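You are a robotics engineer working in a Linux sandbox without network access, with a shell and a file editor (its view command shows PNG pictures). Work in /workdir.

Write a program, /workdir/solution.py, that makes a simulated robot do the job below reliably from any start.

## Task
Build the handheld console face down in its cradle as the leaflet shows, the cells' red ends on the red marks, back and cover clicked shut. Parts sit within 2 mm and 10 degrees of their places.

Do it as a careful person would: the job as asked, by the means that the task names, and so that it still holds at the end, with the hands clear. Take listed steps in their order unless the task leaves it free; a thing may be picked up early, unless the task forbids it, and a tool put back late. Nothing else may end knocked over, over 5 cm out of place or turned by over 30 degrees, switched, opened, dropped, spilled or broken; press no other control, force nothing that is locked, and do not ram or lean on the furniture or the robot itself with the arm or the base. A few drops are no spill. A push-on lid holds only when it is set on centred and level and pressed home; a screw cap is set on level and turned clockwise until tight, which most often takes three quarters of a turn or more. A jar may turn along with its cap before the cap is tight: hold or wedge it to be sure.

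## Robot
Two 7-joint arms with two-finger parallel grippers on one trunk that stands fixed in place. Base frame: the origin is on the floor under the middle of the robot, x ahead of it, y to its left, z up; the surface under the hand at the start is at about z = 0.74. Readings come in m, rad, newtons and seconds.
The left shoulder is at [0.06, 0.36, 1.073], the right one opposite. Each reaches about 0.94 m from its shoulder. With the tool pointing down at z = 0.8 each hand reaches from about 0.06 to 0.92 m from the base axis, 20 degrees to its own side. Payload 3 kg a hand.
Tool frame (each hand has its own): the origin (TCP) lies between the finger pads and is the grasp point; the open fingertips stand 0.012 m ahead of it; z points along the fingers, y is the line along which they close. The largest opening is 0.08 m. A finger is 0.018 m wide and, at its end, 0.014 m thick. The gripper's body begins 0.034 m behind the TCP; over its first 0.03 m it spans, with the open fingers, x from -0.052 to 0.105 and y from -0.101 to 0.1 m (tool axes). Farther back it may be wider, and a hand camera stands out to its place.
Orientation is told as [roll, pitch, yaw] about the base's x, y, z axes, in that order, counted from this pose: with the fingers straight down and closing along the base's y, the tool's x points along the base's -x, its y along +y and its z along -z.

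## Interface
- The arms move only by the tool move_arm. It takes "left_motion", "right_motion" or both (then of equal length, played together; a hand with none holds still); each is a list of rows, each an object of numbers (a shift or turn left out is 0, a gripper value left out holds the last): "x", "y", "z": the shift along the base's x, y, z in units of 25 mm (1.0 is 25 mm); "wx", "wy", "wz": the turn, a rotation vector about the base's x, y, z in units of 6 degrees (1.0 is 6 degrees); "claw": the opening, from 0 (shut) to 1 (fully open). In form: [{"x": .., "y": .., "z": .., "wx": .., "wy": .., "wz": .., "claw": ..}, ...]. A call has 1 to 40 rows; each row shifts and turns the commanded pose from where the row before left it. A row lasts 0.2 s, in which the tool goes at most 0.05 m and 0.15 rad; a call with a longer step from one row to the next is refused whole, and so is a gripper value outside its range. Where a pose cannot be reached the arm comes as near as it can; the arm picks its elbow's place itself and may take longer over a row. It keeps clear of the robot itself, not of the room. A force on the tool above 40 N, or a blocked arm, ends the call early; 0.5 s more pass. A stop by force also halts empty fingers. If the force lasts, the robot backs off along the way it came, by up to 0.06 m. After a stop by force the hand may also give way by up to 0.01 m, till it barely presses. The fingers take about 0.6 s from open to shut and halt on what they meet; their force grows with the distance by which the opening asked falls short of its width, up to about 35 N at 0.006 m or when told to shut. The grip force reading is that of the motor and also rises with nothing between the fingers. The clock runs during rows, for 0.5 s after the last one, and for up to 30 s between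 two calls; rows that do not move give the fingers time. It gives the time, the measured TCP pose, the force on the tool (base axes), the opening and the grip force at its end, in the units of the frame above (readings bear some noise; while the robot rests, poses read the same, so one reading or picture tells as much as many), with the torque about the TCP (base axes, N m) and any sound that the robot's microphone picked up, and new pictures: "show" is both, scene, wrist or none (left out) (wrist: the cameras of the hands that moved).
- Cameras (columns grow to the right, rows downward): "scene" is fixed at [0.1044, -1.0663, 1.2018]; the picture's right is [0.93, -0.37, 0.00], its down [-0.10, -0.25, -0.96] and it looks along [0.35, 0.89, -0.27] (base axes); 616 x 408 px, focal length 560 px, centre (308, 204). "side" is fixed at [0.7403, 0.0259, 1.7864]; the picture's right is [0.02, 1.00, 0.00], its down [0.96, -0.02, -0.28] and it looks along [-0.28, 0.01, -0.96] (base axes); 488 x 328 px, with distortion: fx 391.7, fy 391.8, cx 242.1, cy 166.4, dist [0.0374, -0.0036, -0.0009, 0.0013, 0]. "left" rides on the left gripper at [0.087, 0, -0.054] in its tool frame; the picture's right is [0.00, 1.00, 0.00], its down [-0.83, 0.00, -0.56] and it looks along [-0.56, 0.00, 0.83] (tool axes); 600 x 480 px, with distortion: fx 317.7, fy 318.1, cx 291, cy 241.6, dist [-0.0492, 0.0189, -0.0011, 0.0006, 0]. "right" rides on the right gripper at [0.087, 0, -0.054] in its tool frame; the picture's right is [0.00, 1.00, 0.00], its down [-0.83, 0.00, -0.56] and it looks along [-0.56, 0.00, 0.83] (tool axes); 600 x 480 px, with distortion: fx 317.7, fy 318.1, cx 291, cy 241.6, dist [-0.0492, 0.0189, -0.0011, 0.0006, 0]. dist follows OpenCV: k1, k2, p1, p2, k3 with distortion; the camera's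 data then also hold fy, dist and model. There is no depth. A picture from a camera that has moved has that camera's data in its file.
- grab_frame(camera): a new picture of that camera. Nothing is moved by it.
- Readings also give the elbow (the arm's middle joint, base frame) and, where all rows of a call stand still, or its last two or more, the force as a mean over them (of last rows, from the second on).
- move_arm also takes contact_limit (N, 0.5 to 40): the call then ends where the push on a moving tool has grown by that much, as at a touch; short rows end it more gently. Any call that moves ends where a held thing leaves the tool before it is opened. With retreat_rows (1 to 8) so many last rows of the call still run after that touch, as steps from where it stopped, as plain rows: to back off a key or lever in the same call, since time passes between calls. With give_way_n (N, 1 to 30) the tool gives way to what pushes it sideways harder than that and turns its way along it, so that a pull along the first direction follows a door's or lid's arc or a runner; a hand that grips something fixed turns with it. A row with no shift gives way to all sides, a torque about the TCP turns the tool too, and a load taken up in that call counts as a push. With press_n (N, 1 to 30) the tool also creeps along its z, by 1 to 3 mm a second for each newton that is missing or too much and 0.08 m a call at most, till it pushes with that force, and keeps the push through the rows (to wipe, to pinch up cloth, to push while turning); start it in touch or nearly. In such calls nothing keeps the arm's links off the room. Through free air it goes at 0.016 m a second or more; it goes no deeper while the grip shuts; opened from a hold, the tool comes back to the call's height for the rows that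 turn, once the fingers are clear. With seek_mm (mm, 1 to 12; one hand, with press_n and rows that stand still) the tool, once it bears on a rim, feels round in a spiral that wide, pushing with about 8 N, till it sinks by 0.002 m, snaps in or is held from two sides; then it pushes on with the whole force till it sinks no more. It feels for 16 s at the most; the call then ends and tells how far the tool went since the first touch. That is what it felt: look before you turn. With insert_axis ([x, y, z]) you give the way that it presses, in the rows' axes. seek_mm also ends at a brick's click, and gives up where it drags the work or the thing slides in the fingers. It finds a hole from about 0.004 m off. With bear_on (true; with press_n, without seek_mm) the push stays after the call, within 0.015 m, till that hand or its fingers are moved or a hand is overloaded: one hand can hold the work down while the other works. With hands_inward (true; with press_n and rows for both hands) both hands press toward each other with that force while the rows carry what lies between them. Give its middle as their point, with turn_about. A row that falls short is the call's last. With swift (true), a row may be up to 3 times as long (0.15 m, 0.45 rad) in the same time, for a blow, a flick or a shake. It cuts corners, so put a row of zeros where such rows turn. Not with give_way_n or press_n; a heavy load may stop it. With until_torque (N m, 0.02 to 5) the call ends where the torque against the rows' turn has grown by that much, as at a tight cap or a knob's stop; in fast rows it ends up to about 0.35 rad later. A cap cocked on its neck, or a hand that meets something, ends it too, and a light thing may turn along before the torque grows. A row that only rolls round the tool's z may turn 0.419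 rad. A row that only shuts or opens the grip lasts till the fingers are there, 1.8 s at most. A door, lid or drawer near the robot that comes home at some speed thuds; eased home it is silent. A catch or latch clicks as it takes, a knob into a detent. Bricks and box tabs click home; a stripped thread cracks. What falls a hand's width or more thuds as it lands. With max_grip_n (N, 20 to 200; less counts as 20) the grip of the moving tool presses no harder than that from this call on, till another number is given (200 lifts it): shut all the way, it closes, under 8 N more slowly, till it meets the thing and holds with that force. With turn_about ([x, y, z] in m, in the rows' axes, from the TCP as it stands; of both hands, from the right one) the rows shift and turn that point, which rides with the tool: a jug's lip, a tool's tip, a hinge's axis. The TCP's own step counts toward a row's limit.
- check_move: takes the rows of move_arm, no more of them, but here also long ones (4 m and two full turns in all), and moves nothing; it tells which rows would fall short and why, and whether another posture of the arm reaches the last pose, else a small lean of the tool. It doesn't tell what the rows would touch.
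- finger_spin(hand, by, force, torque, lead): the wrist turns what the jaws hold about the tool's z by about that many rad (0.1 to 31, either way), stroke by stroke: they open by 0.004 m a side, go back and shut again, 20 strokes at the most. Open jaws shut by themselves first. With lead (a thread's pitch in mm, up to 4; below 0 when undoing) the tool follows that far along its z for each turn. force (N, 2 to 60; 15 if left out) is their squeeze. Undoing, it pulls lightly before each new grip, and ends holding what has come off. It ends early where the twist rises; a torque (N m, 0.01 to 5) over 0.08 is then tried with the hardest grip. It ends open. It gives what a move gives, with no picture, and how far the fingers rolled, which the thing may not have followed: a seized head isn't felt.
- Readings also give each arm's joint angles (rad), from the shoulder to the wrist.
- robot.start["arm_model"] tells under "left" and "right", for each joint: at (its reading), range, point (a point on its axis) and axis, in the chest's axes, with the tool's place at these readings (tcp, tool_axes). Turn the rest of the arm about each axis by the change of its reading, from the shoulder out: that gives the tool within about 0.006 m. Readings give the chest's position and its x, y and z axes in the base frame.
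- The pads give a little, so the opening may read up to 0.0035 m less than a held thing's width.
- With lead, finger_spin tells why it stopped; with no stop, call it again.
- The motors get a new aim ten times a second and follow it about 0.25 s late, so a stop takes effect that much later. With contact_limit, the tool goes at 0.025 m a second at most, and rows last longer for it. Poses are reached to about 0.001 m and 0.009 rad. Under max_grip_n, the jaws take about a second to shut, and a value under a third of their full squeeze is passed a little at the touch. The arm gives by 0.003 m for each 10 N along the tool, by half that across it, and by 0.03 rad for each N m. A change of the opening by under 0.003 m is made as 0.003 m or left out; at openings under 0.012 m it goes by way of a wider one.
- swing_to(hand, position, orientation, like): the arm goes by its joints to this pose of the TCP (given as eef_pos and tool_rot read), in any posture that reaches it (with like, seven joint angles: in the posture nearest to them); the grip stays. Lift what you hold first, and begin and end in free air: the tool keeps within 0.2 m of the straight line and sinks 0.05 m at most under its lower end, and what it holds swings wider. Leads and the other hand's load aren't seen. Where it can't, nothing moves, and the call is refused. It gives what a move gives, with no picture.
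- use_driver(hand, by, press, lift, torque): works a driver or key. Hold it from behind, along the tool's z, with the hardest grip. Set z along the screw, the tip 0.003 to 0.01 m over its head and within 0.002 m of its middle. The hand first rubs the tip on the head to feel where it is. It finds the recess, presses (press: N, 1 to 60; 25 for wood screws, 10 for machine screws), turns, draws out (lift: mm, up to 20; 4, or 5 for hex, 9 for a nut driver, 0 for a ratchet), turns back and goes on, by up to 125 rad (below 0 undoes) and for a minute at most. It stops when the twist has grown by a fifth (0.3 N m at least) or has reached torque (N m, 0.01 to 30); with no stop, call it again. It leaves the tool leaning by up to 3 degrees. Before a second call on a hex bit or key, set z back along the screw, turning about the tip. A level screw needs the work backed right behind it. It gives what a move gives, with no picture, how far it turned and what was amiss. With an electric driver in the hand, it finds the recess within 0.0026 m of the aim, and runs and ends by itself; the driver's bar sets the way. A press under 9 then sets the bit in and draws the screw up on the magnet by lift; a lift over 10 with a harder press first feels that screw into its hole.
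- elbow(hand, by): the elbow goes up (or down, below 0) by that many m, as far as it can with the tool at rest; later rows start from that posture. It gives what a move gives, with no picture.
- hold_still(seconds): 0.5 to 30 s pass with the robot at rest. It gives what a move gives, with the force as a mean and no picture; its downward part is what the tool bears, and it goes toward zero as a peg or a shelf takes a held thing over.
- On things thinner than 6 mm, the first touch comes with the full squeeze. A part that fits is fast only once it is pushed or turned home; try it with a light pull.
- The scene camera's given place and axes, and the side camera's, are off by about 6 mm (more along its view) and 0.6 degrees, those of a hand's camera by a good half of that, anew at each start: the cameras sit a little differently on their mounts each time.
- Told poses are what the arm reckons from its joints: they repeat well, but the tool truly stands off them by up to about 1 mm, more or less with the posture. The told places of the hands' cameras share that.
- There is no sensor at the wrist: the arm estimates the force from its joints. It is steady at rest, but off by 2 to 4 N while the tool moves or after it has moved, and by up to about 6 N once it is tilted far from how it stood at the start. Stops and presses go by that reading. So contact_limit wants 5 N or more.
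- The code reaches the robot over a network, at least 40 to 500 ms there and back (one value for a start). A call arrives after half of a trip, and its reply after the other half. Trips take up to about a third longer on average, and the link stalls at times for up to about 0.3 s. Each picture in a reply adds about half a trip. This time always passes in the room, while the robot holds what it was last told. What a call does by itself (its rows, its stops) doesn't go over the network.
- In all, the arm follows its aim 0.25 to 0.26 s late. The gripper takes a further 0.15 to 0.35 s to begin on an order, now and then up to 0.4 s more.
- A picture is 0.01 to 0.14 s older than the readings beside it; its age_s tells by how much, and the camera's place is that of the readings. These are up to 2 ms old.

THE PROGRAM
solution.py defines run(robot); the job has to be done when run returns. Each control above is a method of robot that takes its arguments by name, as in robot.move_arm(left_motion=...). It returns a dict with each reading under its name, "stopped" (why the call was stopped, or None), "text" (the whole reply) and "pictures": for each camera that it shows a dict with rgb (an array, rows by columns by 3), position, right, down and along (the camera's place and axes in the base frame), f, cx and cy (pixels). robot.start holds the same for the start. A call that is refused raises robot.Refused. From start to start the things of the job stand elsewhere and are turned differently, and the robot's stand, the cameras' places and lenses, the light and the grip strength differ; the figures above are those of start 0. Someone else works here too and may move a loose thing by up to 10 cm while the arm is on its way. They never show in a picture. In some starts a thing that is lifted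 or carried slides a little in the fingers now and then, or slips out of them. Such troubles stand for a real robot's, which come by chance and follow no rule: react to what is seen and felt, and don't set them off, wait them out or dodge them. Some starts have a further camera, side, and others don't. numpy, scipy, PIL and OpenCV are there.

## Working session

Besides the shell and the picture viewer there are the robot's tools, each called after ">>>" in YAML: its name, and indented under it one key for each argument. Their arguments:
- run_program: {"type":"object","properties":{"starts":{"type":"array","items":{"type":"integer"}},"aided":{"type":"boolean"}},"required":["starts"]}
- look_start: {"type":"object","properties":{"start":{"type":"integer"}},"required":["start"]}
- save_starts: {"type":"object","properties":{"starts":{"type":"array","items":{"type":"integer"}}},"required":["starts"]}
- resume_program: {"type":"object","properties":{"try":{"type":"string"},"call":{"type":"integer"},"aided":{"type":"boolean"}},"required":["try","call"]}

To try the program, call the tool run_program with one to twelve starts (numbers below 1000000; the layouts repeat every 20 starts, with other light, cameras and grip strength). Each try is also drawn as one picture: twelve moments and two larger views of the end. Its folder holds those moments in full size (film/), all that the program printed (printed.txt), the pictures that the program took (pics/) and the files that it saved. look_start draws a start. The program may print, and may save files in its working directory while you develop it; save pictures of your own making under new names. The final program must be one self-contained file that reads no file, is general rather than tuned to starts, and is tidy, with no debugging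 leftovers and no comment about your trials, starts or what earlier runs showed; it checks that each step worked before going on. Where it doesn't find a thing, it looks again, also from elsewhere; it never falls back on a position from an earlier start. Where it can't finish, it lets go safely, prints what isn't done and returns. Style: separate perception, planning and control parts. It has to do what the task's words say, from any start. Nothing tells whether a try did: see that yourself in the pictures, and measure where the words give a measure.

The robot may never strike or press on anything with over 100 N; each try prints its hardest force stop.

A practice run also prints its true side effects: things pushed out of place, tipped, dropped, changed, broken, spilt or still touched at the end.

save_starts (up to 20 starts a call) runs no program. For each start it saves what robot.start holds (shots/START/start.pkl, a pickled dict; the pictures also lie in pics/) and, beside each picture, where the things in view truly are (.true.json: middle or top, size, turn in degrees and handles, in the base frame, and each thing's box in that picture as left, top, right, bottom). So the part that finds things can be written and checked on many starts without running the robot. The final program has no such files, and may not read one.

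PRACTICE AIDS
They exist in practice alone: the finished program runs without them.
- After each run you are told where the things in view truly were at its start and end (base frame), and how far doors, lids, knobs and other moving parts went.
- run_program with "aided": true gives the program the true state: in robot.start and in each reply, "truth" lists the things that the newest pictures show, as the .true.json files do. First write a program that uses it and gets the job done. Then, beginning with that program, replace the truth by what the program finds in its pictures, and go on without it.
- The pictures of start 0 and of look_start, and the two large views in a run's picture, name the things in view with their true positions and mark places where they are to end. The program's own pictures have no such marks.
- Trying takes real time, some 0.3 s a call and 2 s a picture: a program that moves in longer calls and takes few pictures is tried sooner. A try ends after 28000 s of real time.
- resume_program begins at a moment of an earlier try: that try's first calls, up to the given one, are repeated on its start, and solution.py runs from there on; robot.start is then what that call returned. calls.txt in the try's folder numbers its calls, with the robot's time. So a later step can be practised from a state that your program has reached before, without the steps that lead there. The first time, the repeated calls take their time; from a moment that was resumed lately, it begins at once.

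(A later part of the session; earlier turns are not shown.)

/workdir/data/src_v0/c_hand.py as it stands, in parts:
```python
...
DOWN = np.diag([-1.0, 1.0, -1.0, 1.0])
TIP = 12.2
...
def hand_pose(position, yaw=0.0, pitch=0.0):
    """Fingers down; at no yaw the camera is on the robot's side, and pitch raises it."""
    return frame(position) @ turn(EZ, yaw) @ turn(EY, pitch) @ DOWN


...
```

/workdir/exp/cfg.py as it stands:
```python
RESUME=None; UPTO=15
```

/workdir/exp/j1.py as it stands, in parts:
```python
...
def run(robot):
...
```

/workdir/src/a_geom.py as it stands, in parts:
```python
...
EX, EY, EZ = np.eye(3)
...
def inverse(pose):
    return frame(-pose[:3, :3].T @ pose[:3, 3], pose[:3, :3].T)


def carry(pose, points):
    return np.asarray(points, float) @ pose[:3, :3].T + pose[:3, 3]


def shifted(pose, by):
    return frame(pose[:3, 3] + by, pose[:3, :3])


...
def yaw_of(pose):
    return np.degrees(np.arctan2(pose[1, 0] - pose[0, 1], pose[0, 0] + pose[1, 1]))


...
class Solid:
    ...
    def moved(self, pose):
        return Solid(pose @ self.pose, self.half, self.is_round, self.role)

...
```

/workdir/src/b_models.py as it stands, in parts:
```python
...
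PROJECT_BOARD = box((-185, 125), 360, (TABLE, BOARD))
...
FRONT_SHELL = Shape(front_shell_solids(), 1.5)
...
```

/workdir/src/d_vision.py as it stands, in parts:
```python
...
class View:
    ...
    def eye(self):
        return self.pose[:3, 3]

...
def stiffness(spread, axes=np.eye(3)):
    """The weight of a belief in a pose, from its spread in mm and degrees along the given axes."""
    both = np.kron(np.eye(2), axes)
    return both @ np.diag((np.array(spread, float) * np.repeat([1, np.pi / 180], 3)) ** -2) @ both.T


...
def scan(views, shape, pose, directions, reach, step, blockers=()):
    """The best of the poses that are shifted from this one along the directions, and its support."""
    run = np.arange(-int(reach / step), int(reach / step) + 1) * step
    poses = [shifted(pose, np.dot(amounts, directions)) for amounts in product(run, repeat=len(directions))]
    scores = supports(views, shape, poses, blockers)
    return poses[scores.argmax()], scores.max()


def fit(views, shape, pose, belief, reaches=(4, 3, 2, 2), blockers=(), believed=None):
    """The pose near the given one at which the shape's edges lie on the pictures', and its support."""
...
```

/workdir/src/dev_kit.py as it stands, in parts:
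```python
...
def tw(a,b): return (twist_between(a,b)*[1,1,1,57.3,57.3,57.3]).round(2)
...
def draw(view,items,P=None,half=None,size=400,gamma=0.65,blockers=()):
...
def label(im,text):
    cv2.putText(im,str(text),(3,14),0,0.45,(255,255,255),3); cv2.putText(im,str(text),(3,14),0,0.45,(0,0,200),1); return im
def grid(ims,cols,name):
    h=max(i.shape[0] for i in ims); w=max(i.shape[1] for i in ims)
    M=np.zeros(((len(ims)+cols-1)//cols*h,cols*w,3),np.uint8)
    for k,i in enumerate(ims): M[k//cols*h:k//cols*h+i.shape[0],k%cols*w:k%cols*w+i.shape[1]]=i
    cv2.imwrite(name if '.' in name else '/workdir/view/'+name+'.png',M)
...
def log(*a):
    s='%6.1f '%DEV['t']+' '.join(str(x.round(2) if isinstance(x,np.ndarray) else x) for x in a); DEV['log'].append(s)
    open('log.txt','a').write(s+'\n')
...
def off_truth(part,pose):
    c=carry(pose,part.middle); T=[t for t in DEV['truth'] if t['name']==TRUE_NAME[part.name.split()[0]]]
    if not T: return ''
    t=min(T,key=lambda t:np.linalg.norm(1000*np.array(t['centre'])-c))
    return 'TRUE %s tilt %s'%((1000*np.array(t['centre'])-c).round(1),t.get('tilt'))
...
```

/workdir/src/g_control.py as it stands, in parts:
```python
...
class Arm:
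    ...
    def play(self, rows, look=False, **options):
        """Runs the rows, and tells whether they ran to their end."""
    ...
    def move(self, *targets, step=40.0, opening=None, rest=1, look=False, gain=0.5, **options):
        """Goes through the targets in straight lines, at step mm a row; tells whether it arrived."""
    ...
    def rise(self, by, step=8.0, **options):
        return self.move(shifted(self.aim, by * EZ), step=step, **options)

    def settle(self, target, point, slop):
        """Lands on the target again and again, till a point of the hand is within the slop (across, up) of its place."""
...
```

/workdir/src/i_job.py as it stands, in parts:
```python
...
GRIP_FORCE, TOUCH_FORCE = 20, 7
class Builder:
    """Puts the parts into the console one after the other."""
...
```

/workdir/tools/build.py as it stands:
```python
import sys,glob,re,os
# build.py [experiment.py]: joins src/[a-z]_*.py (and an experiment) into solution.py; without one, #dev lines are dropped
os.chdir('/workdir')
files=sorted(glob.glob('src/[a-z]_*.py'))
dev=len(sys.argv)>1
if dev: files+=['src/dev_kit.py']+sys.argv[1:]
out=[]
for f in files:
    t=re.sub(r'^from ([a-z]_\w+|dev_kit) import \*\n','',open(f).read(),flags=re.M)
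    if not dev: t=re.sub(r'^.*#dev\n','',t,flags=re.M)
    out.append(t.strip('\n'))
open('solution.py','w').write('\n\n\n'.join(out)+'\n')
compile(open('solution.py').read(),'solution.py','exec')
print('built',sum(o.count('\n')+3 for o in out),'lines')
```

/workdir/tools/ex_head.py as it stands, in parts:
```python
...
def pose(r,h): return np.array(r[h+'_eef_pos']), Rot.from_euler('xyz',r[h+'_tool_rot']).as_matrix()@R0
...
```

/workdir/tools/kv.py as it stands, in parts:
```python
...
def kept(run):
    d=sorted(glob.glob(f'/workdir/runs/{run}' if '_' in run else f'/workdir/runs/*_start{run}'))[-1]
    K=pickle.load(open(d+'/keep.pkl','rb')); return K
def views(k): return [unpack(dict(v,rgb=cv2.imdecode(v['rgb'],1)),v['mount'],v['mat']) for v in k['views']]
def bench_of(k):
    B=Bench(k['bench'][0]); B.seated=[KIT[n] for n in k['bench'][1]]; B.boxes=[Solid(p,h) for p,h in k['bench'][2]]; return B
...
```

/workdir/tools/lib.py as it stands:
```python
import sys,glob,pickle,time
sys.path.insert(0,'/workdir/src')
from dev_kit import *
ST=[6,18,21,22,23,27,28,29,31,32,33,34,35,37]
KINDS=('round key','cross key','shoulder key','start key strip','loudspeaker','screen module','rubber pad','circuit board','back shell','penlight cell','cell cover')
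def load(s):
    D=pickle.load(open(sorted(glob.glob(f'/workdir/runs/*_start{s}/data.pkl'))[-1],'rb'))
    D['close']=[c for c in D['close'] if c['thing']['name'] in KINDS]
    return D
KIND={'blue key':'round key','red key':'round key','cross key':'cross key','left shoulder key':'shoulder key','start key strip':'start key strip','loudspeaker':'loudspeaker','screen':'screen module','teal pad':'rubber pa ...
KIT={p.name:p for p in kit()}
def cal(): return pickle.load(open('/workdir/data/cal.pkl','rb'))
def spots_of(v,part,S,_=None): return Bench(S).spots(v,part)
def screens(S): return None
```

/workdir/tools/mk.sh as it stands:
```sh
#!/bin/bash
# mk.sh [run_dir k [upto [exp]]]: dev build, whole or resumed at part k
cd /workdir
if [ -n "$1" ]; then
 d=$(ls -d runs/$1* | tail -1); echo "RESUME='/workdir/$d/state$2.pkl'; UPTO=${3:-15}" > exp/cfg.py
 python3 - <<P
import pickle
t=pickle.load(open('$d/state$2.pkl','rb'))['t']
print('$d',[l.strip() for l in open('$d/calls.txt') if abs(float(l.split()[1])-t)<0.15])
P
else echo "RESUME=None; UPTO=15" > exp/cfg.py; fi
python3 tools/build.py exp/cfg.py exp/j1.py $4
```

View /workdir/view/kv.png

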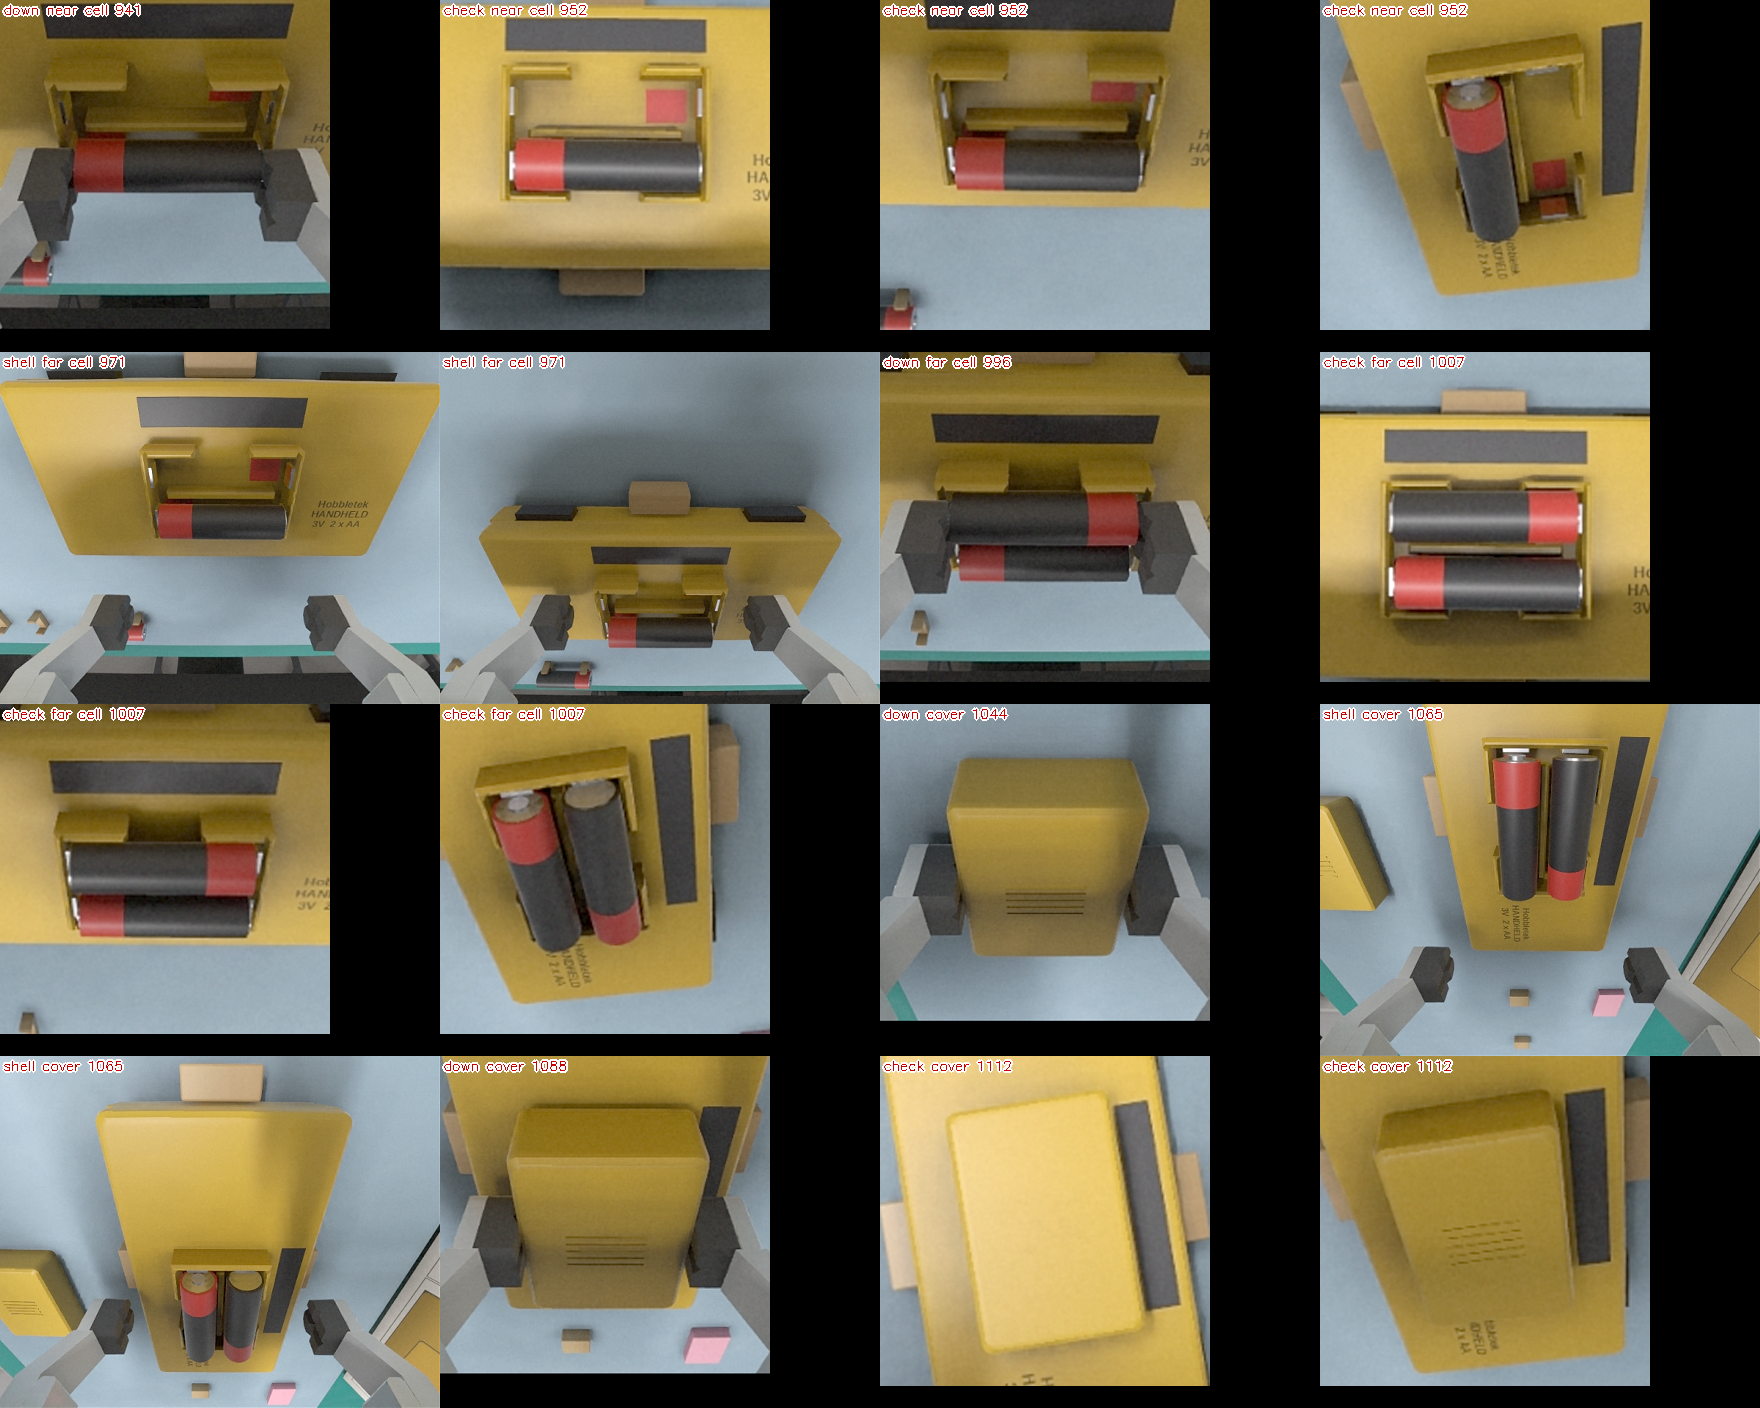

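```bash
cd /workdir && cat > exp/x1.py <<'E'
def _press(self, part, goal):
    arm = self.crew.arm
    hand = hand_pose(carry(goal, (part.size[2] + TIP) * EZ), yaw_of(arm.aim @ DOWN))
    arm.move(shifted(hand, 14 * EZ), opening=0, rest=4)
    arm.settle(shifted(hand, 10 * EZ), np.zeros(3), (0.5, 1))
    arm.move(shifted(hand, -3 * EZ), step=1.5, contact_limit=TOUCH_FORCE)
    def z(): return 'z %.2f' % (arm.pose[2, 3] - TIP - self.bench.shell[2, 3])
    log('   touched', z(), arm.force, off_truth(part, goal))
    for force in (5, 10, 14, 18, 22, 26, 30, 30):
        arm.play([{}] * 10, press_n=force, look=True)
        log('   pressed', force, z(), tw(hand, arm.pose)[:2], arm.force, off_truth(part, goal))
    arm.play([{'z': -0.03}] * 2 + [{}] * 3, look=True)
    log('   more', z(), arm.force, off_truth(part, goal))
    arm.play([{'z': 0.3}] * 4 + [{}], look=True); arm.aim = arm.pose
    log('   up', z(), off_truth(part, goal))
    arm.rise(15)
Builder.press = _press
_kit = kit
def kit():
    K = _kit()
    for p in K[11:]: p.snaps = True
    return K
E
tools/mk.sh 014_start5 11 15 exp/x1.py
```

```text
runs/014_start5 ['340 800.6 s move_arm']
built 1768 lines
```

>>> resume_program:
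  try: "014_start5"
  call: 340
  aided: true

```text
start 5: the program ran to its end; ended at 1216 s after 182 calls; force stops 0; side effects: none; picture: runs/015_start5/film.png
truly, at the start (base frame, m): cross key middle [0.404, -0.097, 0.759], turned -27.0 degrees; round key middle [0.424, -0.168, 0.759], turned -1.0 degrees; round key middle [0.501, -0.003, 0.759], turned 59.0 degrees; start key strip middle [0.467, -0.389, 0.745], turned 116.0 degrees; shoulder key middle [0.508, 0.115, 0.759], turned -2.0 degrees; shoulder key middle [0.467, -0.097, 0.759], turned 93.0 degrees; rubber pad middle [0.572, -0.189, 0.764], turned -90.0 degrees; rubber pad middle [0.572, -0.289, 0.764], turned -90.0 degrees; screen module middle [0.657, -0.199, 0.764], turned -90.0 degrees; loudspeaker middle [0.69, -0.111, 0.758], turned -167.0 degrees; circuit board middle [0.542, 0.221, 0.767], turned -90.0 degrees; back shell middle [0.647, 0.221, 0.765], turned -90.0 degrees; penlight cell middle [0.446, 0.166, 0.766], turned -90.0 degrees; penlight cell middle [0.446, 0.076, 0.766], turned -90.0 degrees; cell cover middle [0.42, 0.348, 0.761], turned -29.0 degrees; front shell middle [0.587, -0.009, 0.77], turned -90.0 degrees
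truly, at the end (base frame, m): cross key middle [0.591, -0.064, 0.763], turned -1.0 degrees; round key middle [0.586, 0.037, 0.763], turned 56.0 degrees; start key strip middle [0.561, -0.01, 0.763], turned 90.0 degrees; shoulder key middle [0.626, 0.045, 0.768], turned -90.0 degrees; shoulder key middle [0.626, -0.064, 0.768], turned -90.0 degrees; rubber pad middle [0.592, -0.064, 0.77], turned -89.0 degrees; rubber pad middle [0.593, 0.044, 0.77], turned -90.0 degrees; screen module middle [0.596, -0.01, 0.766], turned -91.0 degrees; loudspeaker middle [0.563, 0.046, 0.767], turned -141.0 degrees; circuit board middle [0.588, -0.01, 0.778], turned -90.0 degrees; back shell middle [0.588, -0.01, 0.786], turned -90.0 degrees; penlight cell middle [0.579, -0.009, 0.793], turned 90.0 degrees; penlight cell middle [0.597, -0.01, 0.793], turned -90.0 degrees; cell cover middle [0.588, -0.01, 0.795], turned -90.0 degrees; patch lead middle [0.455, -0.506, 0.743]; patch lead middle [0.455, 0.483, 0.743]
15 parts, t 1216.1 setbacks 0
```

```bash
cd /workdir; grep -v "settle\|seen\|refined\|lifted\|gripped" runs/015_start5/log.txt | cut -c1-130
```

```text
 800.6 BACK SHELL
 822.0   plan SEAT left w 58 open 67 lean 0>0 yaw 0>-0 drop 0.0 tcp [ 0.   0.  25.7]  
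 829.1    shell [-0.05 -0.52 -0.15  0.17  0.12 -0.5 ] 0.44
 845.1    hover [-0.16 -0.02  0.06 -0.02 -0.2  -0.02] 0.48 58.3 entry 9.8
 854.8    down [ 0.66 -0.02  1.75 -0.23 -0.17  0.14] [-1.2 -0.9  2.4]
 863.6      >> stopped in row 10 (left hand): the force on the tool changed by as much as was asked; the commanded pose now lies o
 863.6    touched z 34.40 [-0.2  0.4  0.9] TRUE [ 1.7 -0.2  2.9] tilt 0
 866.2    pressed 5 z 34.30 [0.3  0.01] [-1.5  1.3  4.9] TRUE [ 1.7 -0.2  2.9] tilt 0
 868.9    pressed 10 z 34.20 [ 0.4  -0.09] [-4.1  2.8 11.4] TRUE [ 1.7 -0.2  2.9] tilt 0
 871.6    pressed 14 z 34.10 [ 0.4  -0.09] [-4.9  3.2 13.8] TRUE [ 1.7 -0.2  2.9] tilt 0
 874.3    pressed 18 z 34.10 [ 0.5  -0.09] [-6.5  3.9 17.8] TRUE [ 1.7 -0.2  2.9] tilt 0
 877.0      >> heard: snap
 877.0    pressed 22 z 33.10 [0.6  0.01] [-7.6  5.2 22. ] TRUE [1.7 0.8 1.9] tilt 0
 879.7    pressed 26 z 33.10 [0.6  0.01] [-9.4  6.1 26.4] TRUE [1.7 0.8 1.9] tilt 0
 882.4    pressed 30 z 33.10 [ 0.7  -0.09] [-11.    7.2  30.8] TRUE [ 1.7 -0.2  1.9] tilt 0
 885.1    pressed 30 z 33.10 [ 0.7  -0.09] [-10.9   7.1  30.6] TRUE [ 1.7 -0.2  1.9] tilt 0
 886.8    more z 33.00 [-11.8   7.5  32.8] TRUE [ 1.7 -0.2  1.9] tilt 0
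 888.4    up z 47.20 TRUE [1.7 0.8 1.9] tilt 0
 897.8   CHECK [-0.37 -0.39  0.69] [0.  0.6 0. ] 0.52 TRUE [1.7 0.2 1.7] tilt 0
 897.8 NEAR CELL
 908.9   plan SEAT left w 50 open 59 lean 0>0 yaw 0>180 drop 5.1 tcp [ 0.   0.  17.7]  
 917.4    shell [ 0.35 -0.22  0.26 -0.1   0.05 -0.27] 0.45
 942.6    hover [ 0.01  0.02 -0.24 -0.19 -0.03 -0.13] 0.60 49.4 entry 5.1
 959.8    down [ 0.14  0.1   5.98  0.15 -0.18 -0.07] [-3.9  2.2  9.7]
 969.8      >> stopped in row 7 (left hand): the force on the tool changed by as much as was asked; the commanded pose now lies on
 969.8    touched z 43.90 [-0.9 -0.6  0.7] TRUE [0.3 0.3 3.6] tilt 11
 972.4    pressed 5 z 43.40 [-0.14  0.23] [-2.2  0.6  5.2] TRUE [0.3 0.3 3.6] tilt 12
 975.2      >> heard: snap
 975.2    pressed 10 z 40.20 [ 0.96 -0.17] [-1.1  1.6  9.3] TRUE [0.3 0.3 0.6] tilt 19
 977.9    pressed 14 z 40.10 [ 0.96 -0.17] [-3.   3.2 13.9] TRUE [0.3 0.3 0.6] tilt 19
 980.6    pressed 18 z 40.10 [ 1.06 -0.17] [-4.3  4.  17.7] TRUE [0.3 0.3 0.6] tilt 19
 983.3    pressed 22 z 40.10 [ 1.26 -0.27] [-5.8  5.1 22.7] TRUE [0.3 0.3 0.6] tilt 20
 986.0    pressed 26 z 40.00 [ 2.16 -0.27] [-4.5  4.6 25.1] TRUE [ 1.3 -0.7  0.6] tilt 23
 988.7    pressed 30 z 39.90 [ 2.26 -0.27] [-6.1  5.5 29.3] TRUE [ 1.3 -0.7  0.6] tilt 24
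 991.4    pressed 30 z 39.90 [ 2.36 -0.37] [-6.1  5.5 29.7] TRUE [ 1.3 -0.7  0.6] tilt 24
 993.0    more z 39.90 [-7.7  6.4 33.7] TRUE [ 1.3 -0.7  0.6] tilt 24
 994.7    up z 54.10 TRUE [0.3 0.3 0.6] tilt 20
1004.0   CHECK [0.18 0.06 1.11] [-0.2 -0.3  0. ] 0.42 TRUE [0.7 0.2 0.9] tilt 20
1004.0 FAR CELL
1013.9   plan SEAT left w 50 open 59 lean 0>0 yaw -180>180 drop 5.1 tcp [ 0.   0.  17.7]  
1022.0    shell [ 0.21 -0.15  0.21 -0.29 -0.08 -0.23] 0.42
1035.7    hover [-0.1   0.03  0.06  0.14  0.21 -0.32] 0.51 49.4 entry 5.1
1044.5    down [ 0.08 -0.11  5.54 -0.   -0.47  0.05] [-2.7 -1.8  5.3]
1053.9      >> stopped in row 7 (left hand): the force on the tool changed by as much as was asked; the commanded pose now lies on
1053.9    touched z 44.20 [-1.  -0.4  0.1] TRUE [0.5 0.2 4.6] tilt 6
1056.5    pressed 5 z 44.00 [1.02 0.68] [-1.9  0.6  5.5] TRUE [1.5 0.2 4.6] tilt 0
1059.2      >> heard: snap
1059.2    pressed 10 z 40.30 [2.02 0.48] [-0.6  1.5 10.4] TRUE [0.5 0.2 0.6] tilt 7
1061.9    pressed 14 z 40.30 [2.02 0.38] [-2.4  2.5 14.5] TRUE [0.5 0.2 0.6] tilt 7
1064.6    pressed 18 z 40.20 [2.42 0.48] [-3.7  3.7 18.8] TRUE [1.5 0.2 0.6] tilt 10
1067.4    pressed 22 z 40.10 [2.62 0.38] [-5.1  4.5 23. ] TRUE [1.5 0.2 0.6] tilt 11
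1070.1    pressed 26 z 40.10 [2.62 0.38] [-3.2  3.5 24.2] TRUE [1.5 0.2 0.6] tilt 11
1072.8    pressed 30 z 40.10 [2.72 0.38] [-5.7  5.1 30.6] TRUE [1.5 0.2 0.6] tilt 11
1075.5    pressed 30 z 40.10 [2.82 0.28] [-5.5  5.1 30.7] TRUE [1.5 0.2 0.6] tilt 11
1077.2    more z 40.10 [-6.1  5.5 32.7] TRUE [1.5 0.2 0.6] tilt 11
1078.8    up z 52.50 TRUE [0.5 0.2 0.6] tilt 9
1088.1   CHECK [0.27 0.1  0.98] [ 0.7 -1.1  0.4] 0.44 TRUE [0.7 0.2 0.9] tilt 9
1088.1 COVER
1098.9   plan restage left w 44 open 53 lean 19>0 yaw -28>-90 drop 0.0 tcp [ 0.   0.  17.2]  
1104.0    SHORT left [427.17  53.89 848.7 ] [-0.37 78.92 -2.08 -1.3  10.35  7.47] -109
1123.9    hover [-0.06 -0.1   0.02  0.03 -0.02  0.21] 0.59 43.4 entry 0.5
1125.6    down [-0.48 -0.41  0.37 -0.09  0.14  0.13] [-1.6  0.4 -0.5]
1138.7   plan SEAT left w 44 open 53 lean 0>0 yaw -90>-90 drop 0.0 tcp [ 0.   0.  17.2]  
1145.7    shell [-0.26  0.1   0.46 -0.12  0.11 -0.11] 0.50
1160.7    hover [-0.21  0.04  0.14 -0.05 -0.15 -0.15] 0.55 43.2 entry 14.3
1166.1    down [ 0.3  -0.46  1.36 -0.01 -0.   -0.25] [-1.3  0.4  2.4]
1175.4      >> stopped in row 8 (left hand): the force on the tool changed by as much as was asked; the commanded pose now lies on
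1175.4    touched z 45.50 [-1.7 -0.5 -0.7] TRUE [ 1.9 -0.   1.2] tilt 0
1178.0    pressed 5 z 45.30 [0.51 0.23] [-1.4 -0.3  5. ] TRUE [ 0.9 -0.   1.2] tilt 0
1180.7    pressed 10 z 45.10 [0.71 0.13] [-2.7  0.5  9.3] TRUE [ 1.9 -0.   1.2] tilt 0
1183.4    pressed 14 z 45.00 [0.71 0.03] [-4.2  1.3 13.6] TRUE [ 1.9 -1.   1.2] tilt 0
1186.1      >> heard: snap
1186.1    pressed 18 z 44.00 [0.61 0.33] [-5.7  2.1 17.6] TRUE [ 1.9 -0.   0.2] tilt 0
1188.8    pressed 22 z 43.90 [0.71 0.23] [-7.1  2.9 21.8] TRUE [ 1.9 -0.   0.2] tilt 0
1191.5    pressed 26 z 43.90 [0.81 0.23] [-8.7  3.9 26.2] TRUE [ 1.9 -0.   0.2] tilt 0
1194.2    pressed 30 z 43.80 [1.01 0.13] [-10.5   4.9  30.8] TRUE [ 1.9 -1.   0.2] tilt 0
1196.9    pressed 30 z 43.90 [1.11 0.03] [-10.3   4.8  30.7] TRUE [ 1.9 -1.   0.2] tilt 0
1198.6    more z 43.80 [-11.2   5.4  32.9] TRUE [ 1.9 -1.   0.2] tilt 0
1200.3    up z 57.60 TRUE [ 1.9 -1.   0.2] tilt 0
1209.7   CHECK [-0.03  0.32  0.36] [-0.2 -0.9 -0.2] 0.46 TRUE [ 1.7 -0.8  0.7] tilt 0
```

```bash
cd /workdir && export OMP_NUM_THREADS=1; sed -n '/RIGHT SH/,$p' runs/014_start9/log.txt | grep "seen\|plan\|grip\|down\|>>" | cut -c1-150 | head -32; python3 tools/kv.py 014_start9 seen,gripped,down "right sh" 330:520 20 plain
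```

```text
 345.8   seen left [-188.5 -336.5   -9.5] tilt 54 doubt 0.35 sup 0.41 worth 0.67 n3 TRUE [0.6 0.  0.8] tilt 54
 345.8   plan restage left w 9 open 18 lean 37>18 yaw 176>-120 drop 0.0 tcp [ 0.   1.6 19.7]  
 364.7    gripped 7.8 of 9.0 22.6
 367.8      >> stopped in row 3 (left hand): the held thing left the tool; the commanded pose is now the measured one
 378.3   seen left [-194.6 -362.6   -9. ] tilt 180 doubt 0.15 sup 0.43 worth 1.73 n3 TRUE [ 0.8  0.2 -0.7] tilt 180
 378.3   plan restage left w 31 open 40 lean 18>47 yaw -10>-120 drop 0.0 tcp [-12.5   0.   -5. ]  
 395.8    gripped 30.1 of 31.0 17.9
 403.4      >> stopped in row 25 (left hand): the held thing left the tool; the commanded pose is now the measured one
 413.1   seen left [-132.6 -137.2    4.1] tilt 180 doubt 0.18 sup 0.52 worth 3.02 n3 TRUE [ 0.4 -0.2  0.2] tilt 180
 413.1   plan restage left w 31 open 40 lean 24>47 yaw -89>-120 drop 0.0 tcp [-7.6  0.  -5.4]  
 430.5    gripped 30.1 of 31.0 17.5
 439.9    down [-0.43 -0.42  0.03  0.1   0.24 -0.16] [ 0.4 -0.4  3.8]
 451.5   seen left [-118.1  -27.5   -1.5] tilt 90 doubt 0.04 sup 0.41 worth 1.80 n3 TRUE [ 0.2 -0.4 -0.2] tilt 90
 458.7   plan restage right w 31 open 40 lean 30>42 yaw 60>135 drop 0.7 tcp [-11.6   0.   10. ]  
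 473.8    gripped 30.4 of 31.0 18.1
 484.5    down [ 0.17  0.96  1.27  0.09 -0.08 -0.15] [-2.4  1.1  0.6]
 495.4   seen right [-121.4  -27.3    4.4] tilt 180 doubt 0.13 sup 0.51 worth 2.91 n3 TRUE [ 1.1 -1.  -0.1] tilt 180
 495.4   plan restage right w 31 open 40 lean 48>30 yaw 136>120 drop 0.9 tcp [-6.6  0.  -6.3]  
 511.0    gripped 30.2 of 31.0 17.6
 520.2    down [ 0.48  0.45  1.27 -0.2  -0.13 -0.18] [-2.3 -2.5  1.8]
 532.6   seen right [-122.   -26.1   -1.3] tilt 90 doubt 0.10 sup 0.48 worth 2.33 n3 TRUE [ 1.3 -0.8 -0.4] tilt 90
 532.6   plan restage right w 31 open 40 lean 30>42 yaw 118>135 drop 0.7 tcp [-11.6   0.   10. ]  
 549.2    gripped 30.2 of 31.0 18.1
 558.0    down [-0.74 -0.26  0.62  0.09  0.1   0.09] [-1.2 -1.2 -1.5]
 569.1   seen right [-122.9  -28.4    4.6] tilt 180 doubt 0.13 sup 0.53 worth 3.17 n3 TRUE [ 0.6  0.1 -0.3] tilt 180
 569.1   plan restage right w 31 open 40 lean 48>30 yaw 133>120 drop 0.9 tcp [-6.6  0.  -6.3]  
 585.2    gripped 30.1 of 31.0 18.7
 594.2    down [-0.65  0.29  1.35 -0.23  0.04  0.13] [-3.8 -0.3 -1. ]
 606.5   seen right [-123.5  -25.9   -1.4] tilt 90 doubt 0.06 sup 0.46 worth 2.14 n3 TRUE [ 0.7 -1.1 -0.3] tilt 90
 606.5   plan restage right w 31 open 40 lean 30>42 yaw 119>135 drop 0.7 tcp [-11.6   0.   10. ]  
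 623.3    gripped 30.2 of 31.0 17.7
 632.6    down [ 0.14  0.04  0.85 -0.05  0.13  0.04] [-1.6  0.5 -0.8]
16
```

View /workdir/view/kv.png

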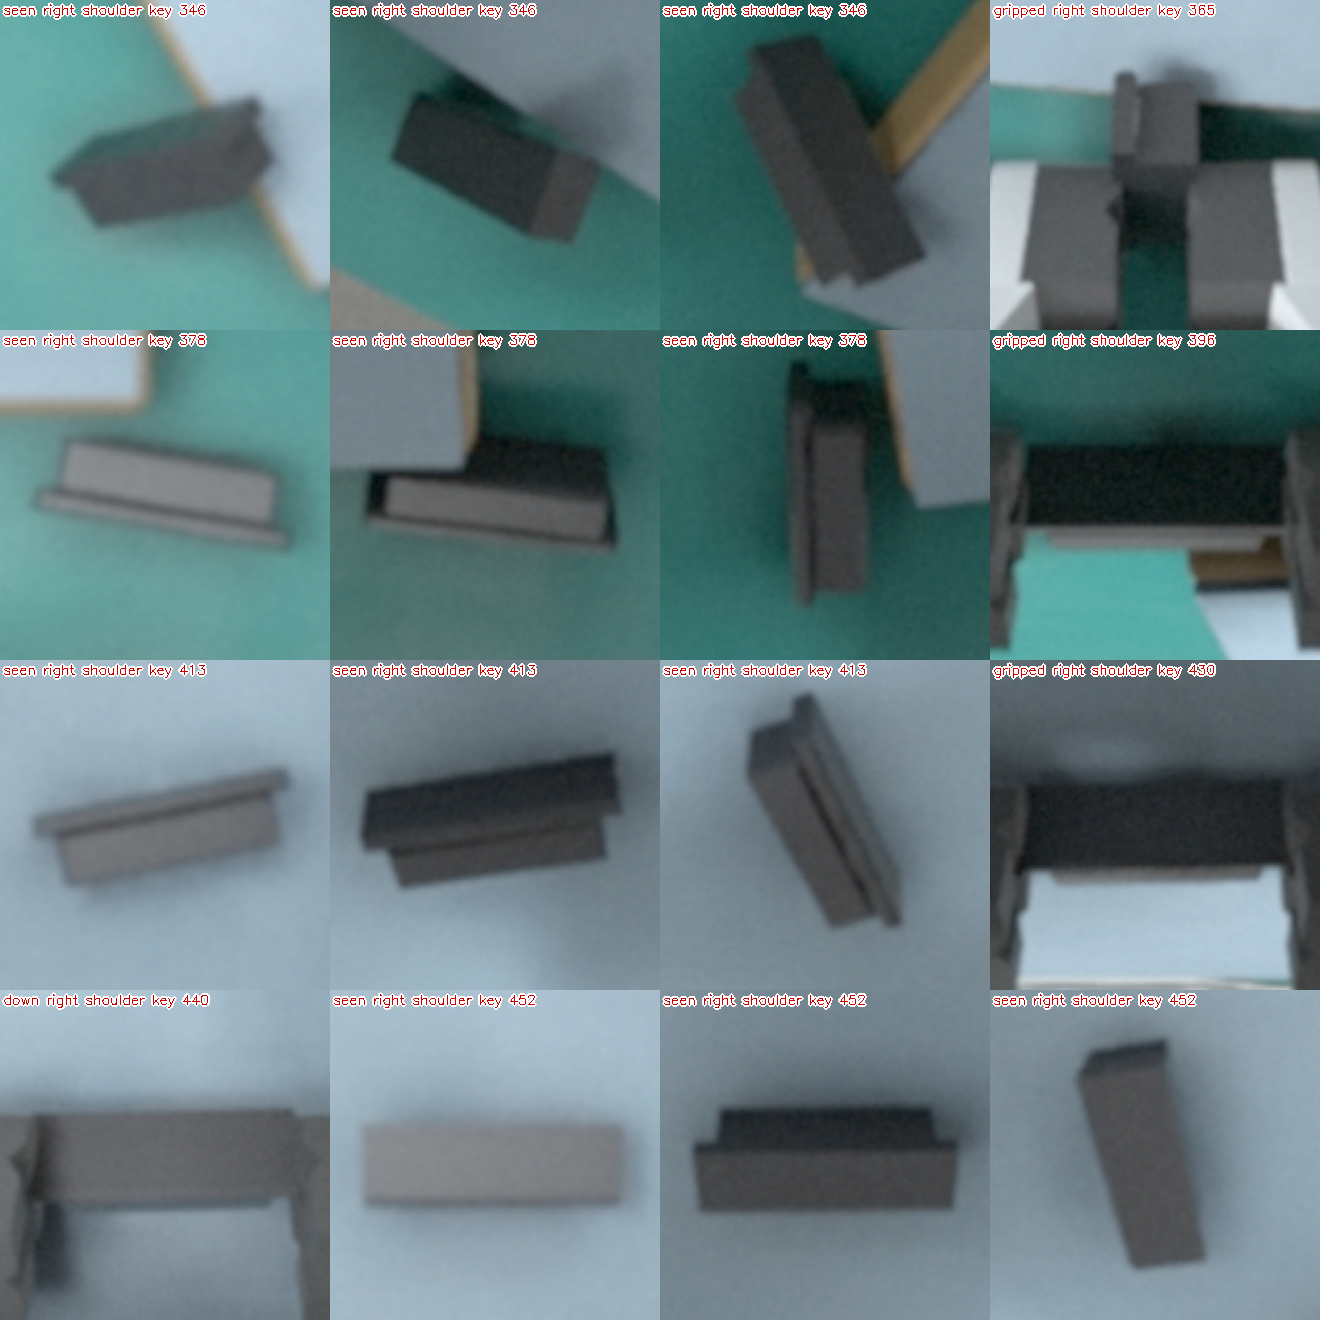

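```bash
cd /workdir && export OMP_NUM_THREADS=1; cat > tools/v1.py <<'E'
from kv import *
ims=[]
k=[k for k in kept('014_start9') if k['tag']=='check'][0]; B=bench_of(k); print(tw(B.shell,k['shell']))
for v in views(k): ims.append(draw(v,[(FRONT_SHELL,k['shell'])],carry(k['shell'],(0,45,6)),45,330))
ims.append(draw(v,[],carry(k['shell'],(0,45,6)),45,330))
for run,names in(('013_start0',('blue key','cross key')),('014_start9',('right shoulder key',))):
  for k in kept(run):
    if k['tag'] in('gripped','lifted','hover') and k['part'] in names and (190<k['t']<320 and '0' in run[-1] or 425<k['t']<437):
        v=views(k)[0]; p=KIT[k['part']]; ims.append(label(draw(v,[(p.shape,k['pose'])] if k['tag']!='gripped' else [],carry(k['pose'],p.middle),p.shape.radius+8,330,0.5),k['tag']))
grid(ims[:12],4,'kv')
E
cd tools; python3 v1.py
```

```text
[-0.04  0.03  0.14 -0.15 -0.11  0.28]
```

View /workdir/view/kv.png

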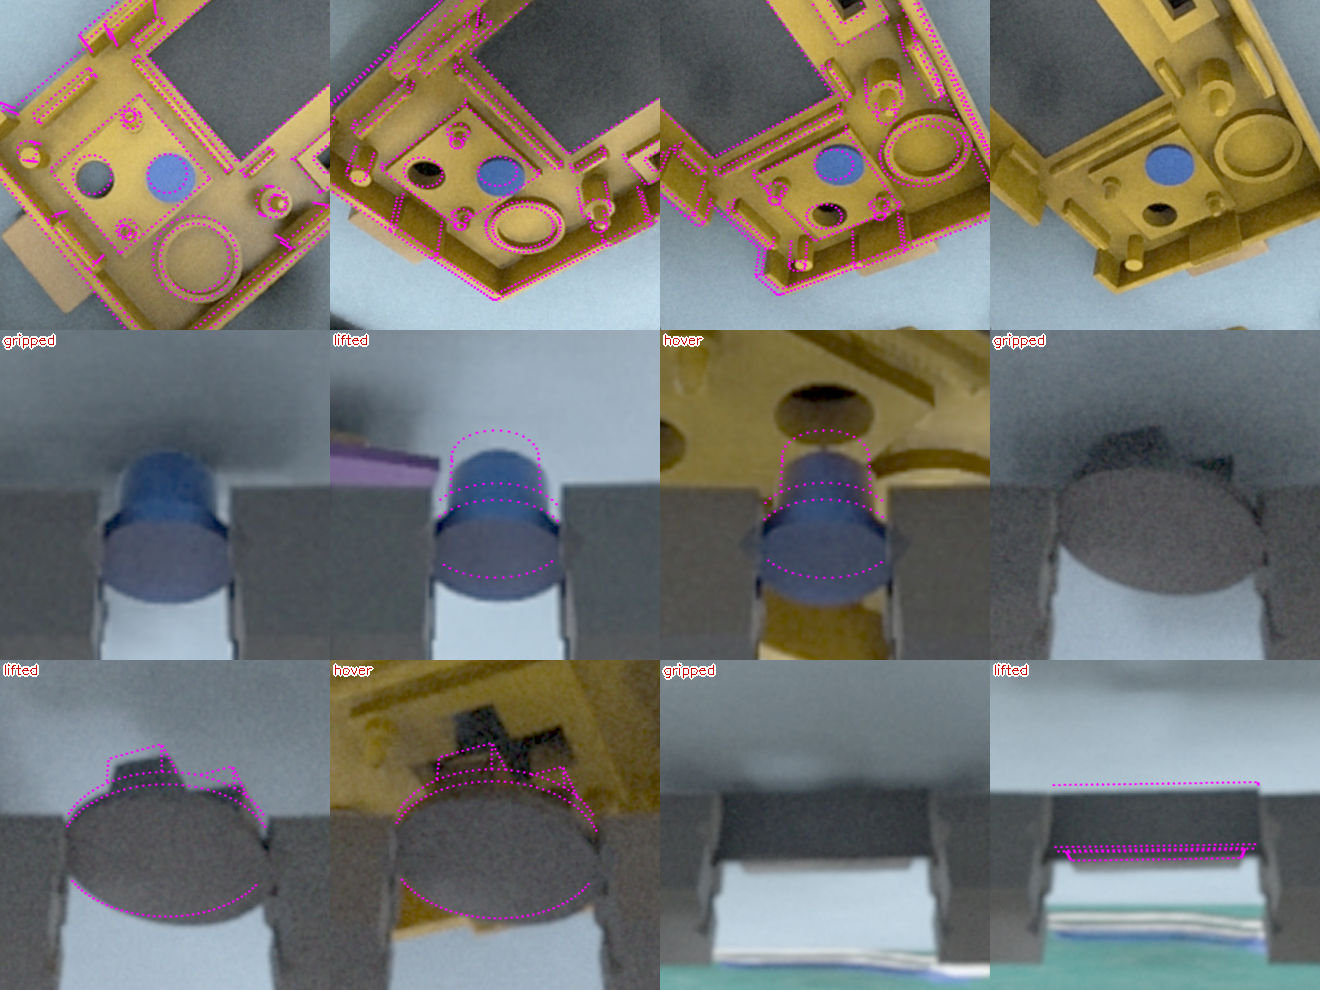

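```bash
cd /workdir && export OMP_NUM_THREADS=1; grep CHECK runs/014_start9/log.txt | head -1; cat > tools/v2.py <<'E'
from kv import *
for run in sys.argv[1:]:
  K=kept(run); print(run)
  for i,k in enumerate(K):
    if k['tag']=='gripped' and 'pad' not in k['part']:
        v=views(k)[0]; p=KIT[k['part']]; H=v.hand[:3,:3]
        q,s=scan([v],p.shape,k['pose'],[H[:,2]],5,0.2)
        q2,s2=fit([v],p.shape,q,stiffness((2,.5,2,1,1,1),H),(3,3,2,2,2,2))
        pr=K[i-1]; V=views(pr); f,s3=fit(V,p.shape,pr['pose'],stiffness((1.5,1.5,2,.1,.1,1)),(4,3,2,2,2,2),[PROJECT_BOARD.moved(k['bench'][0])])
        top=carry(inverse(v.hand)@k['pose'],p.shape.hull)[:,2].min()
        print('  %-18s bite %.1f rise %.1f %.2f'%(k['part'],TIP-top,-((q-k['pose'])[:3,3]@H)[2],s),'free',((q2-k['pose'])[:3,3]@H).round(1),'%.2f'%s2,'| pair free',((f-pr['pose'])[:3,3]@H).round(1),'%.2f'%s3,'w %.1f'%v.opening,'hand moved',((v.hand@inverse(np.eye(4)))[:3,3]*0).sum())
E
cd tools; python3 v2.py 013_start0 014_start9 014_start5 | sed 's/hand moved.*//'
```

```text
 183.6   CHECK [-1.76  0.22 -0.22] [1.4 1.3 0.1] 0.80 TRUE [-1.4 -0.1  0.3] tilt 0
013_start0
  blue key           bite 3.3 rise 0.6 0.52 free [-0.1 -0.1 -0.5] 0.53 | pair free [ 0.  -0.  -0.1] 0.68 w 11.9 
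  blue key           bite 2.7 rise 2.6 0.36 free [ 0.6  0.1 -3.3] 0.39 | pair free [-0. -0.  0.] 0.68 w 11.9 
  red key            bite 2.4 rise 0.6 0.47 free [-0.1  0.1 -0.6] 0.48 | pair free [ 0.  0. -0.] 0.66 w 11.9 
  cross key          bite 2.5 rise 3.0 0.14 free [ 0.2  0.1 -3.1] 0.14 | pair free [ 0.  0. -0.] 0.63 w 26.2 
  left shoulder key  bite 4.7 rise -0.0 0.24 free [ 0.6 -0.1 -0.4] 0.25 | pair free [ 0. -0. -0.] 0.41 w 8.0 
  right shoulder key bite 8.0 rise 0.2 0.62 free [ 2.3 -0.3 -1.9] 0.62 | pair free [ 0. -0. -0.] 0.67 w 30.4 
  right shoulder key bite 3.7 rise 0.8 0.34 free [ 1.   0.1 -1.8] 0.32 | pair free [ 0.1  0.  -0.2] 0.49 w 8.0 
  start key strip    bite 2.5 rise 0.4 0.48 free [ 0.3 -0.  -0.6] 0.53 | pair free [-0. -0.  0.] 0.56 w 8.0 
  loudspeaker        bite 2.1 rise 0.8 0.68 free [-0.2  0.  -0.5] 0.69 | pair free [ 0.  -0.  -0.1] 0.63 w 12.3 
  screen             bite 2.3 rise 0.6 0.61 free [ 0.3 -0.  -0.8] 0.66 | pair free [-0. -0.  0.] 0.58 w 60.9 
014_start9
  blue key           bite 2.1 rise -0.0 0.57 free [ 0.4 -0.  -0.3] 0.56 | pair free [ 0.4  0.  -0.7] 0.63 w 12.0 
  red key            bite 2.7 rise 1.0 0.50 free [ 0.4 -0.  -1.3] 0.51 | pair free [ 0.4 -0.  -0.7] 0.70 w 12.0 
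  cross key          bite 2.7 rise 0.6 0.29 free [-0.1 -0.3 -0.6] 0.42 | pair free [ 0.1 -0.  -0.2] 0.60 w 26.5 
  left shoulder key  bite 5.5 rise -0.2 0.37 free [ 0.3 -0.2 -0. ] 0.34 | pair free [-0.1 -0.   0.2] 0.49 w 8.0 
  right shoulder key bite 7.6 rise 0.2 0.28 free [ 1.1  0.1 -1.4] 0.30 | pair free [ 0.3 -0.  -0.8] 0.39 w 7.8 
  right shoulder key bite 4.1 rise 0.2 0.43 free [-0.  -0.  -0.2] 0.43 | pair free [-0.1 -0.   0.2] 0.43 w 30.1 
  right shoulder key bite 5.0 rise 1.8 0.43 free [ 0.4 -0.2 -2.1] 0.46 | pair free [ 0.1  0.  -0.2] 0.50 w 30.1 
  right shoulder key bite 5.8 rise 1.6 0.47 free [-0.3 -0.  -1.5] 0.50 | pair free [-0.1  0.1  0.2] 0.40 w 30.4 
  right shoulder key bite 5.7 rise 0.8 0.57 free [-2.9  0.1  1.6] 0.64 | pair free [ 0.3  0.  -0.4] 0.67 w 30.2 
  right shoulder key bite 5.9 rise -0.4 0.46 free [-0.6  0.   0.8] 0.52 | pair free [ 0.3 -0.1 -0.9] 0.54 w 30.2 
  right shoulder key bite 5.4 rise 0.8 0.64 free [-0.9 -0.3 -0.2] 0.61 | pair free [ 0.6 -0.  -0.9] 0.66 w 30.1 
  right shoulder key bite 6.6 rise 0.6 0.43 free [-0.1  0.1 -0.7] 0.44 | pair free [ 0.  -0.1 -0.1] 0.54 w 30.2 
  right shoulder key bite 5.9 rise 0.6 0.65 free [-0.6 -0.3 -0.2] 0.63 | pair free [ 0.9  0.  -1.1] 0.69 w 30.1 
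  right shoulder key bite 6.3 rise 1.0 0.55 free [-0.3 -0.2 -1.1] 0.53 | pair free [-0.3 -0.1  0.3] 0.37 w 30.2 
014_start5
  blue key           bite 2.1 rise 1.0 0.54 free [-0.2 -0.1 -0.9] 0.54 | pair free [ 0.1 -0.  -0.1] 0.49 w 12.0 
  red key            bite 2.1 rise 0.2 0.56 free [ 0.5 -0.2 -0.6] 0.58 | pair free [ 0.2  0.  -0.3] 0.67 w 12.0 
  cross key          bite 2.1 rise 0.4 0.58 free [ 0.3 -0.2 -0.8] 0.62 | pair free [ 0.3 -0.  -0.5] 0.60 w 26.6 
  left shoulder key  bite 7.9 rise 0.2 0.61 free [ 0.4 -0.1 -0.4] 0.64 | pair free [ 0. -0. -0.] 0.63 w 30.5 
  left shoulder key  bite 6.5 rise 0.2 0.34 free [ 1.1 -0.  -1.1] 0.38 | pair free [ 0.3 -0.  -0.4] 0.28 w 7.9 
  right shoulder key bite 6.1 rise 0.2 0.31 free [ 0.7 -0.  -0.8] 0.32 | pair free [ 0.1 -0.  -0.2] 0.50 w 8.2 
  right shoulder key bite 3.7 rise 0.2 0.26 free [ 0.6 -0.3 -0.6] 0.32 | pair free [-0.1  0.   0.5] 0.49 w 7.9 
  start key strip    bite 2.2 rise 0.6 0.50 free [ 0.9 -0.1 -0.8] 0.58 | pair free [ 0.1 -0.  -0.3] 0.59 w 8.2 
  loudspeaker        bite 2.5 rise 0.6 0.63 free [ 0.8 -0.1 -1.2] 0.65 | pair free [ 0.2  0.  -0.5] 0.69 w 12.5 
  screen             bite 2.8 rise 0.4 0.65 free [ 0.3 -0.1 -0.7] 0.70 | pair free [-0.   0.   0.1] 0.52 w 61.2 
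  circuit board      bite 5.8 rise 0.2 0.52 free [ 0.4 -0.  -0.5] 0.61 | pair free [ 0.1 -0.  -0.2] 0.59 w 55.4 
  back shell         bite 8.5 rise -0.2 0.45 free [-0.3  0.   0.3] 0.48 | pair free [-0.2 -0.1  0.3] 0.48 w 58.3 
  near cell          bite 7.9 rise -0.4 0.48 free [-0.8 -0.5  0.7] 0.54 | pair free [-0.2 -0.1  0.3] 0.57 w 49.4 
  far cell           bite 8.0 rise -0.4 0.62 free [0.4 0.1 0. ] 0.62 | pair free [ 0. -0. -0.] 0.56 w 49.4 
  cover              bite 13.0 rise 0.2 0.42 free [-0.7 -0.1  0.1] 0.54 | pair free [ 0.   0.  -0.1] 0.45 w 43.2 
  cover              bite 12.9 rise -0.0 0.54 free [-0.4 -0.1  0.3] 0.61 | pair free [-0.1  0.2  0.4] 0.59 w 43.2 
```

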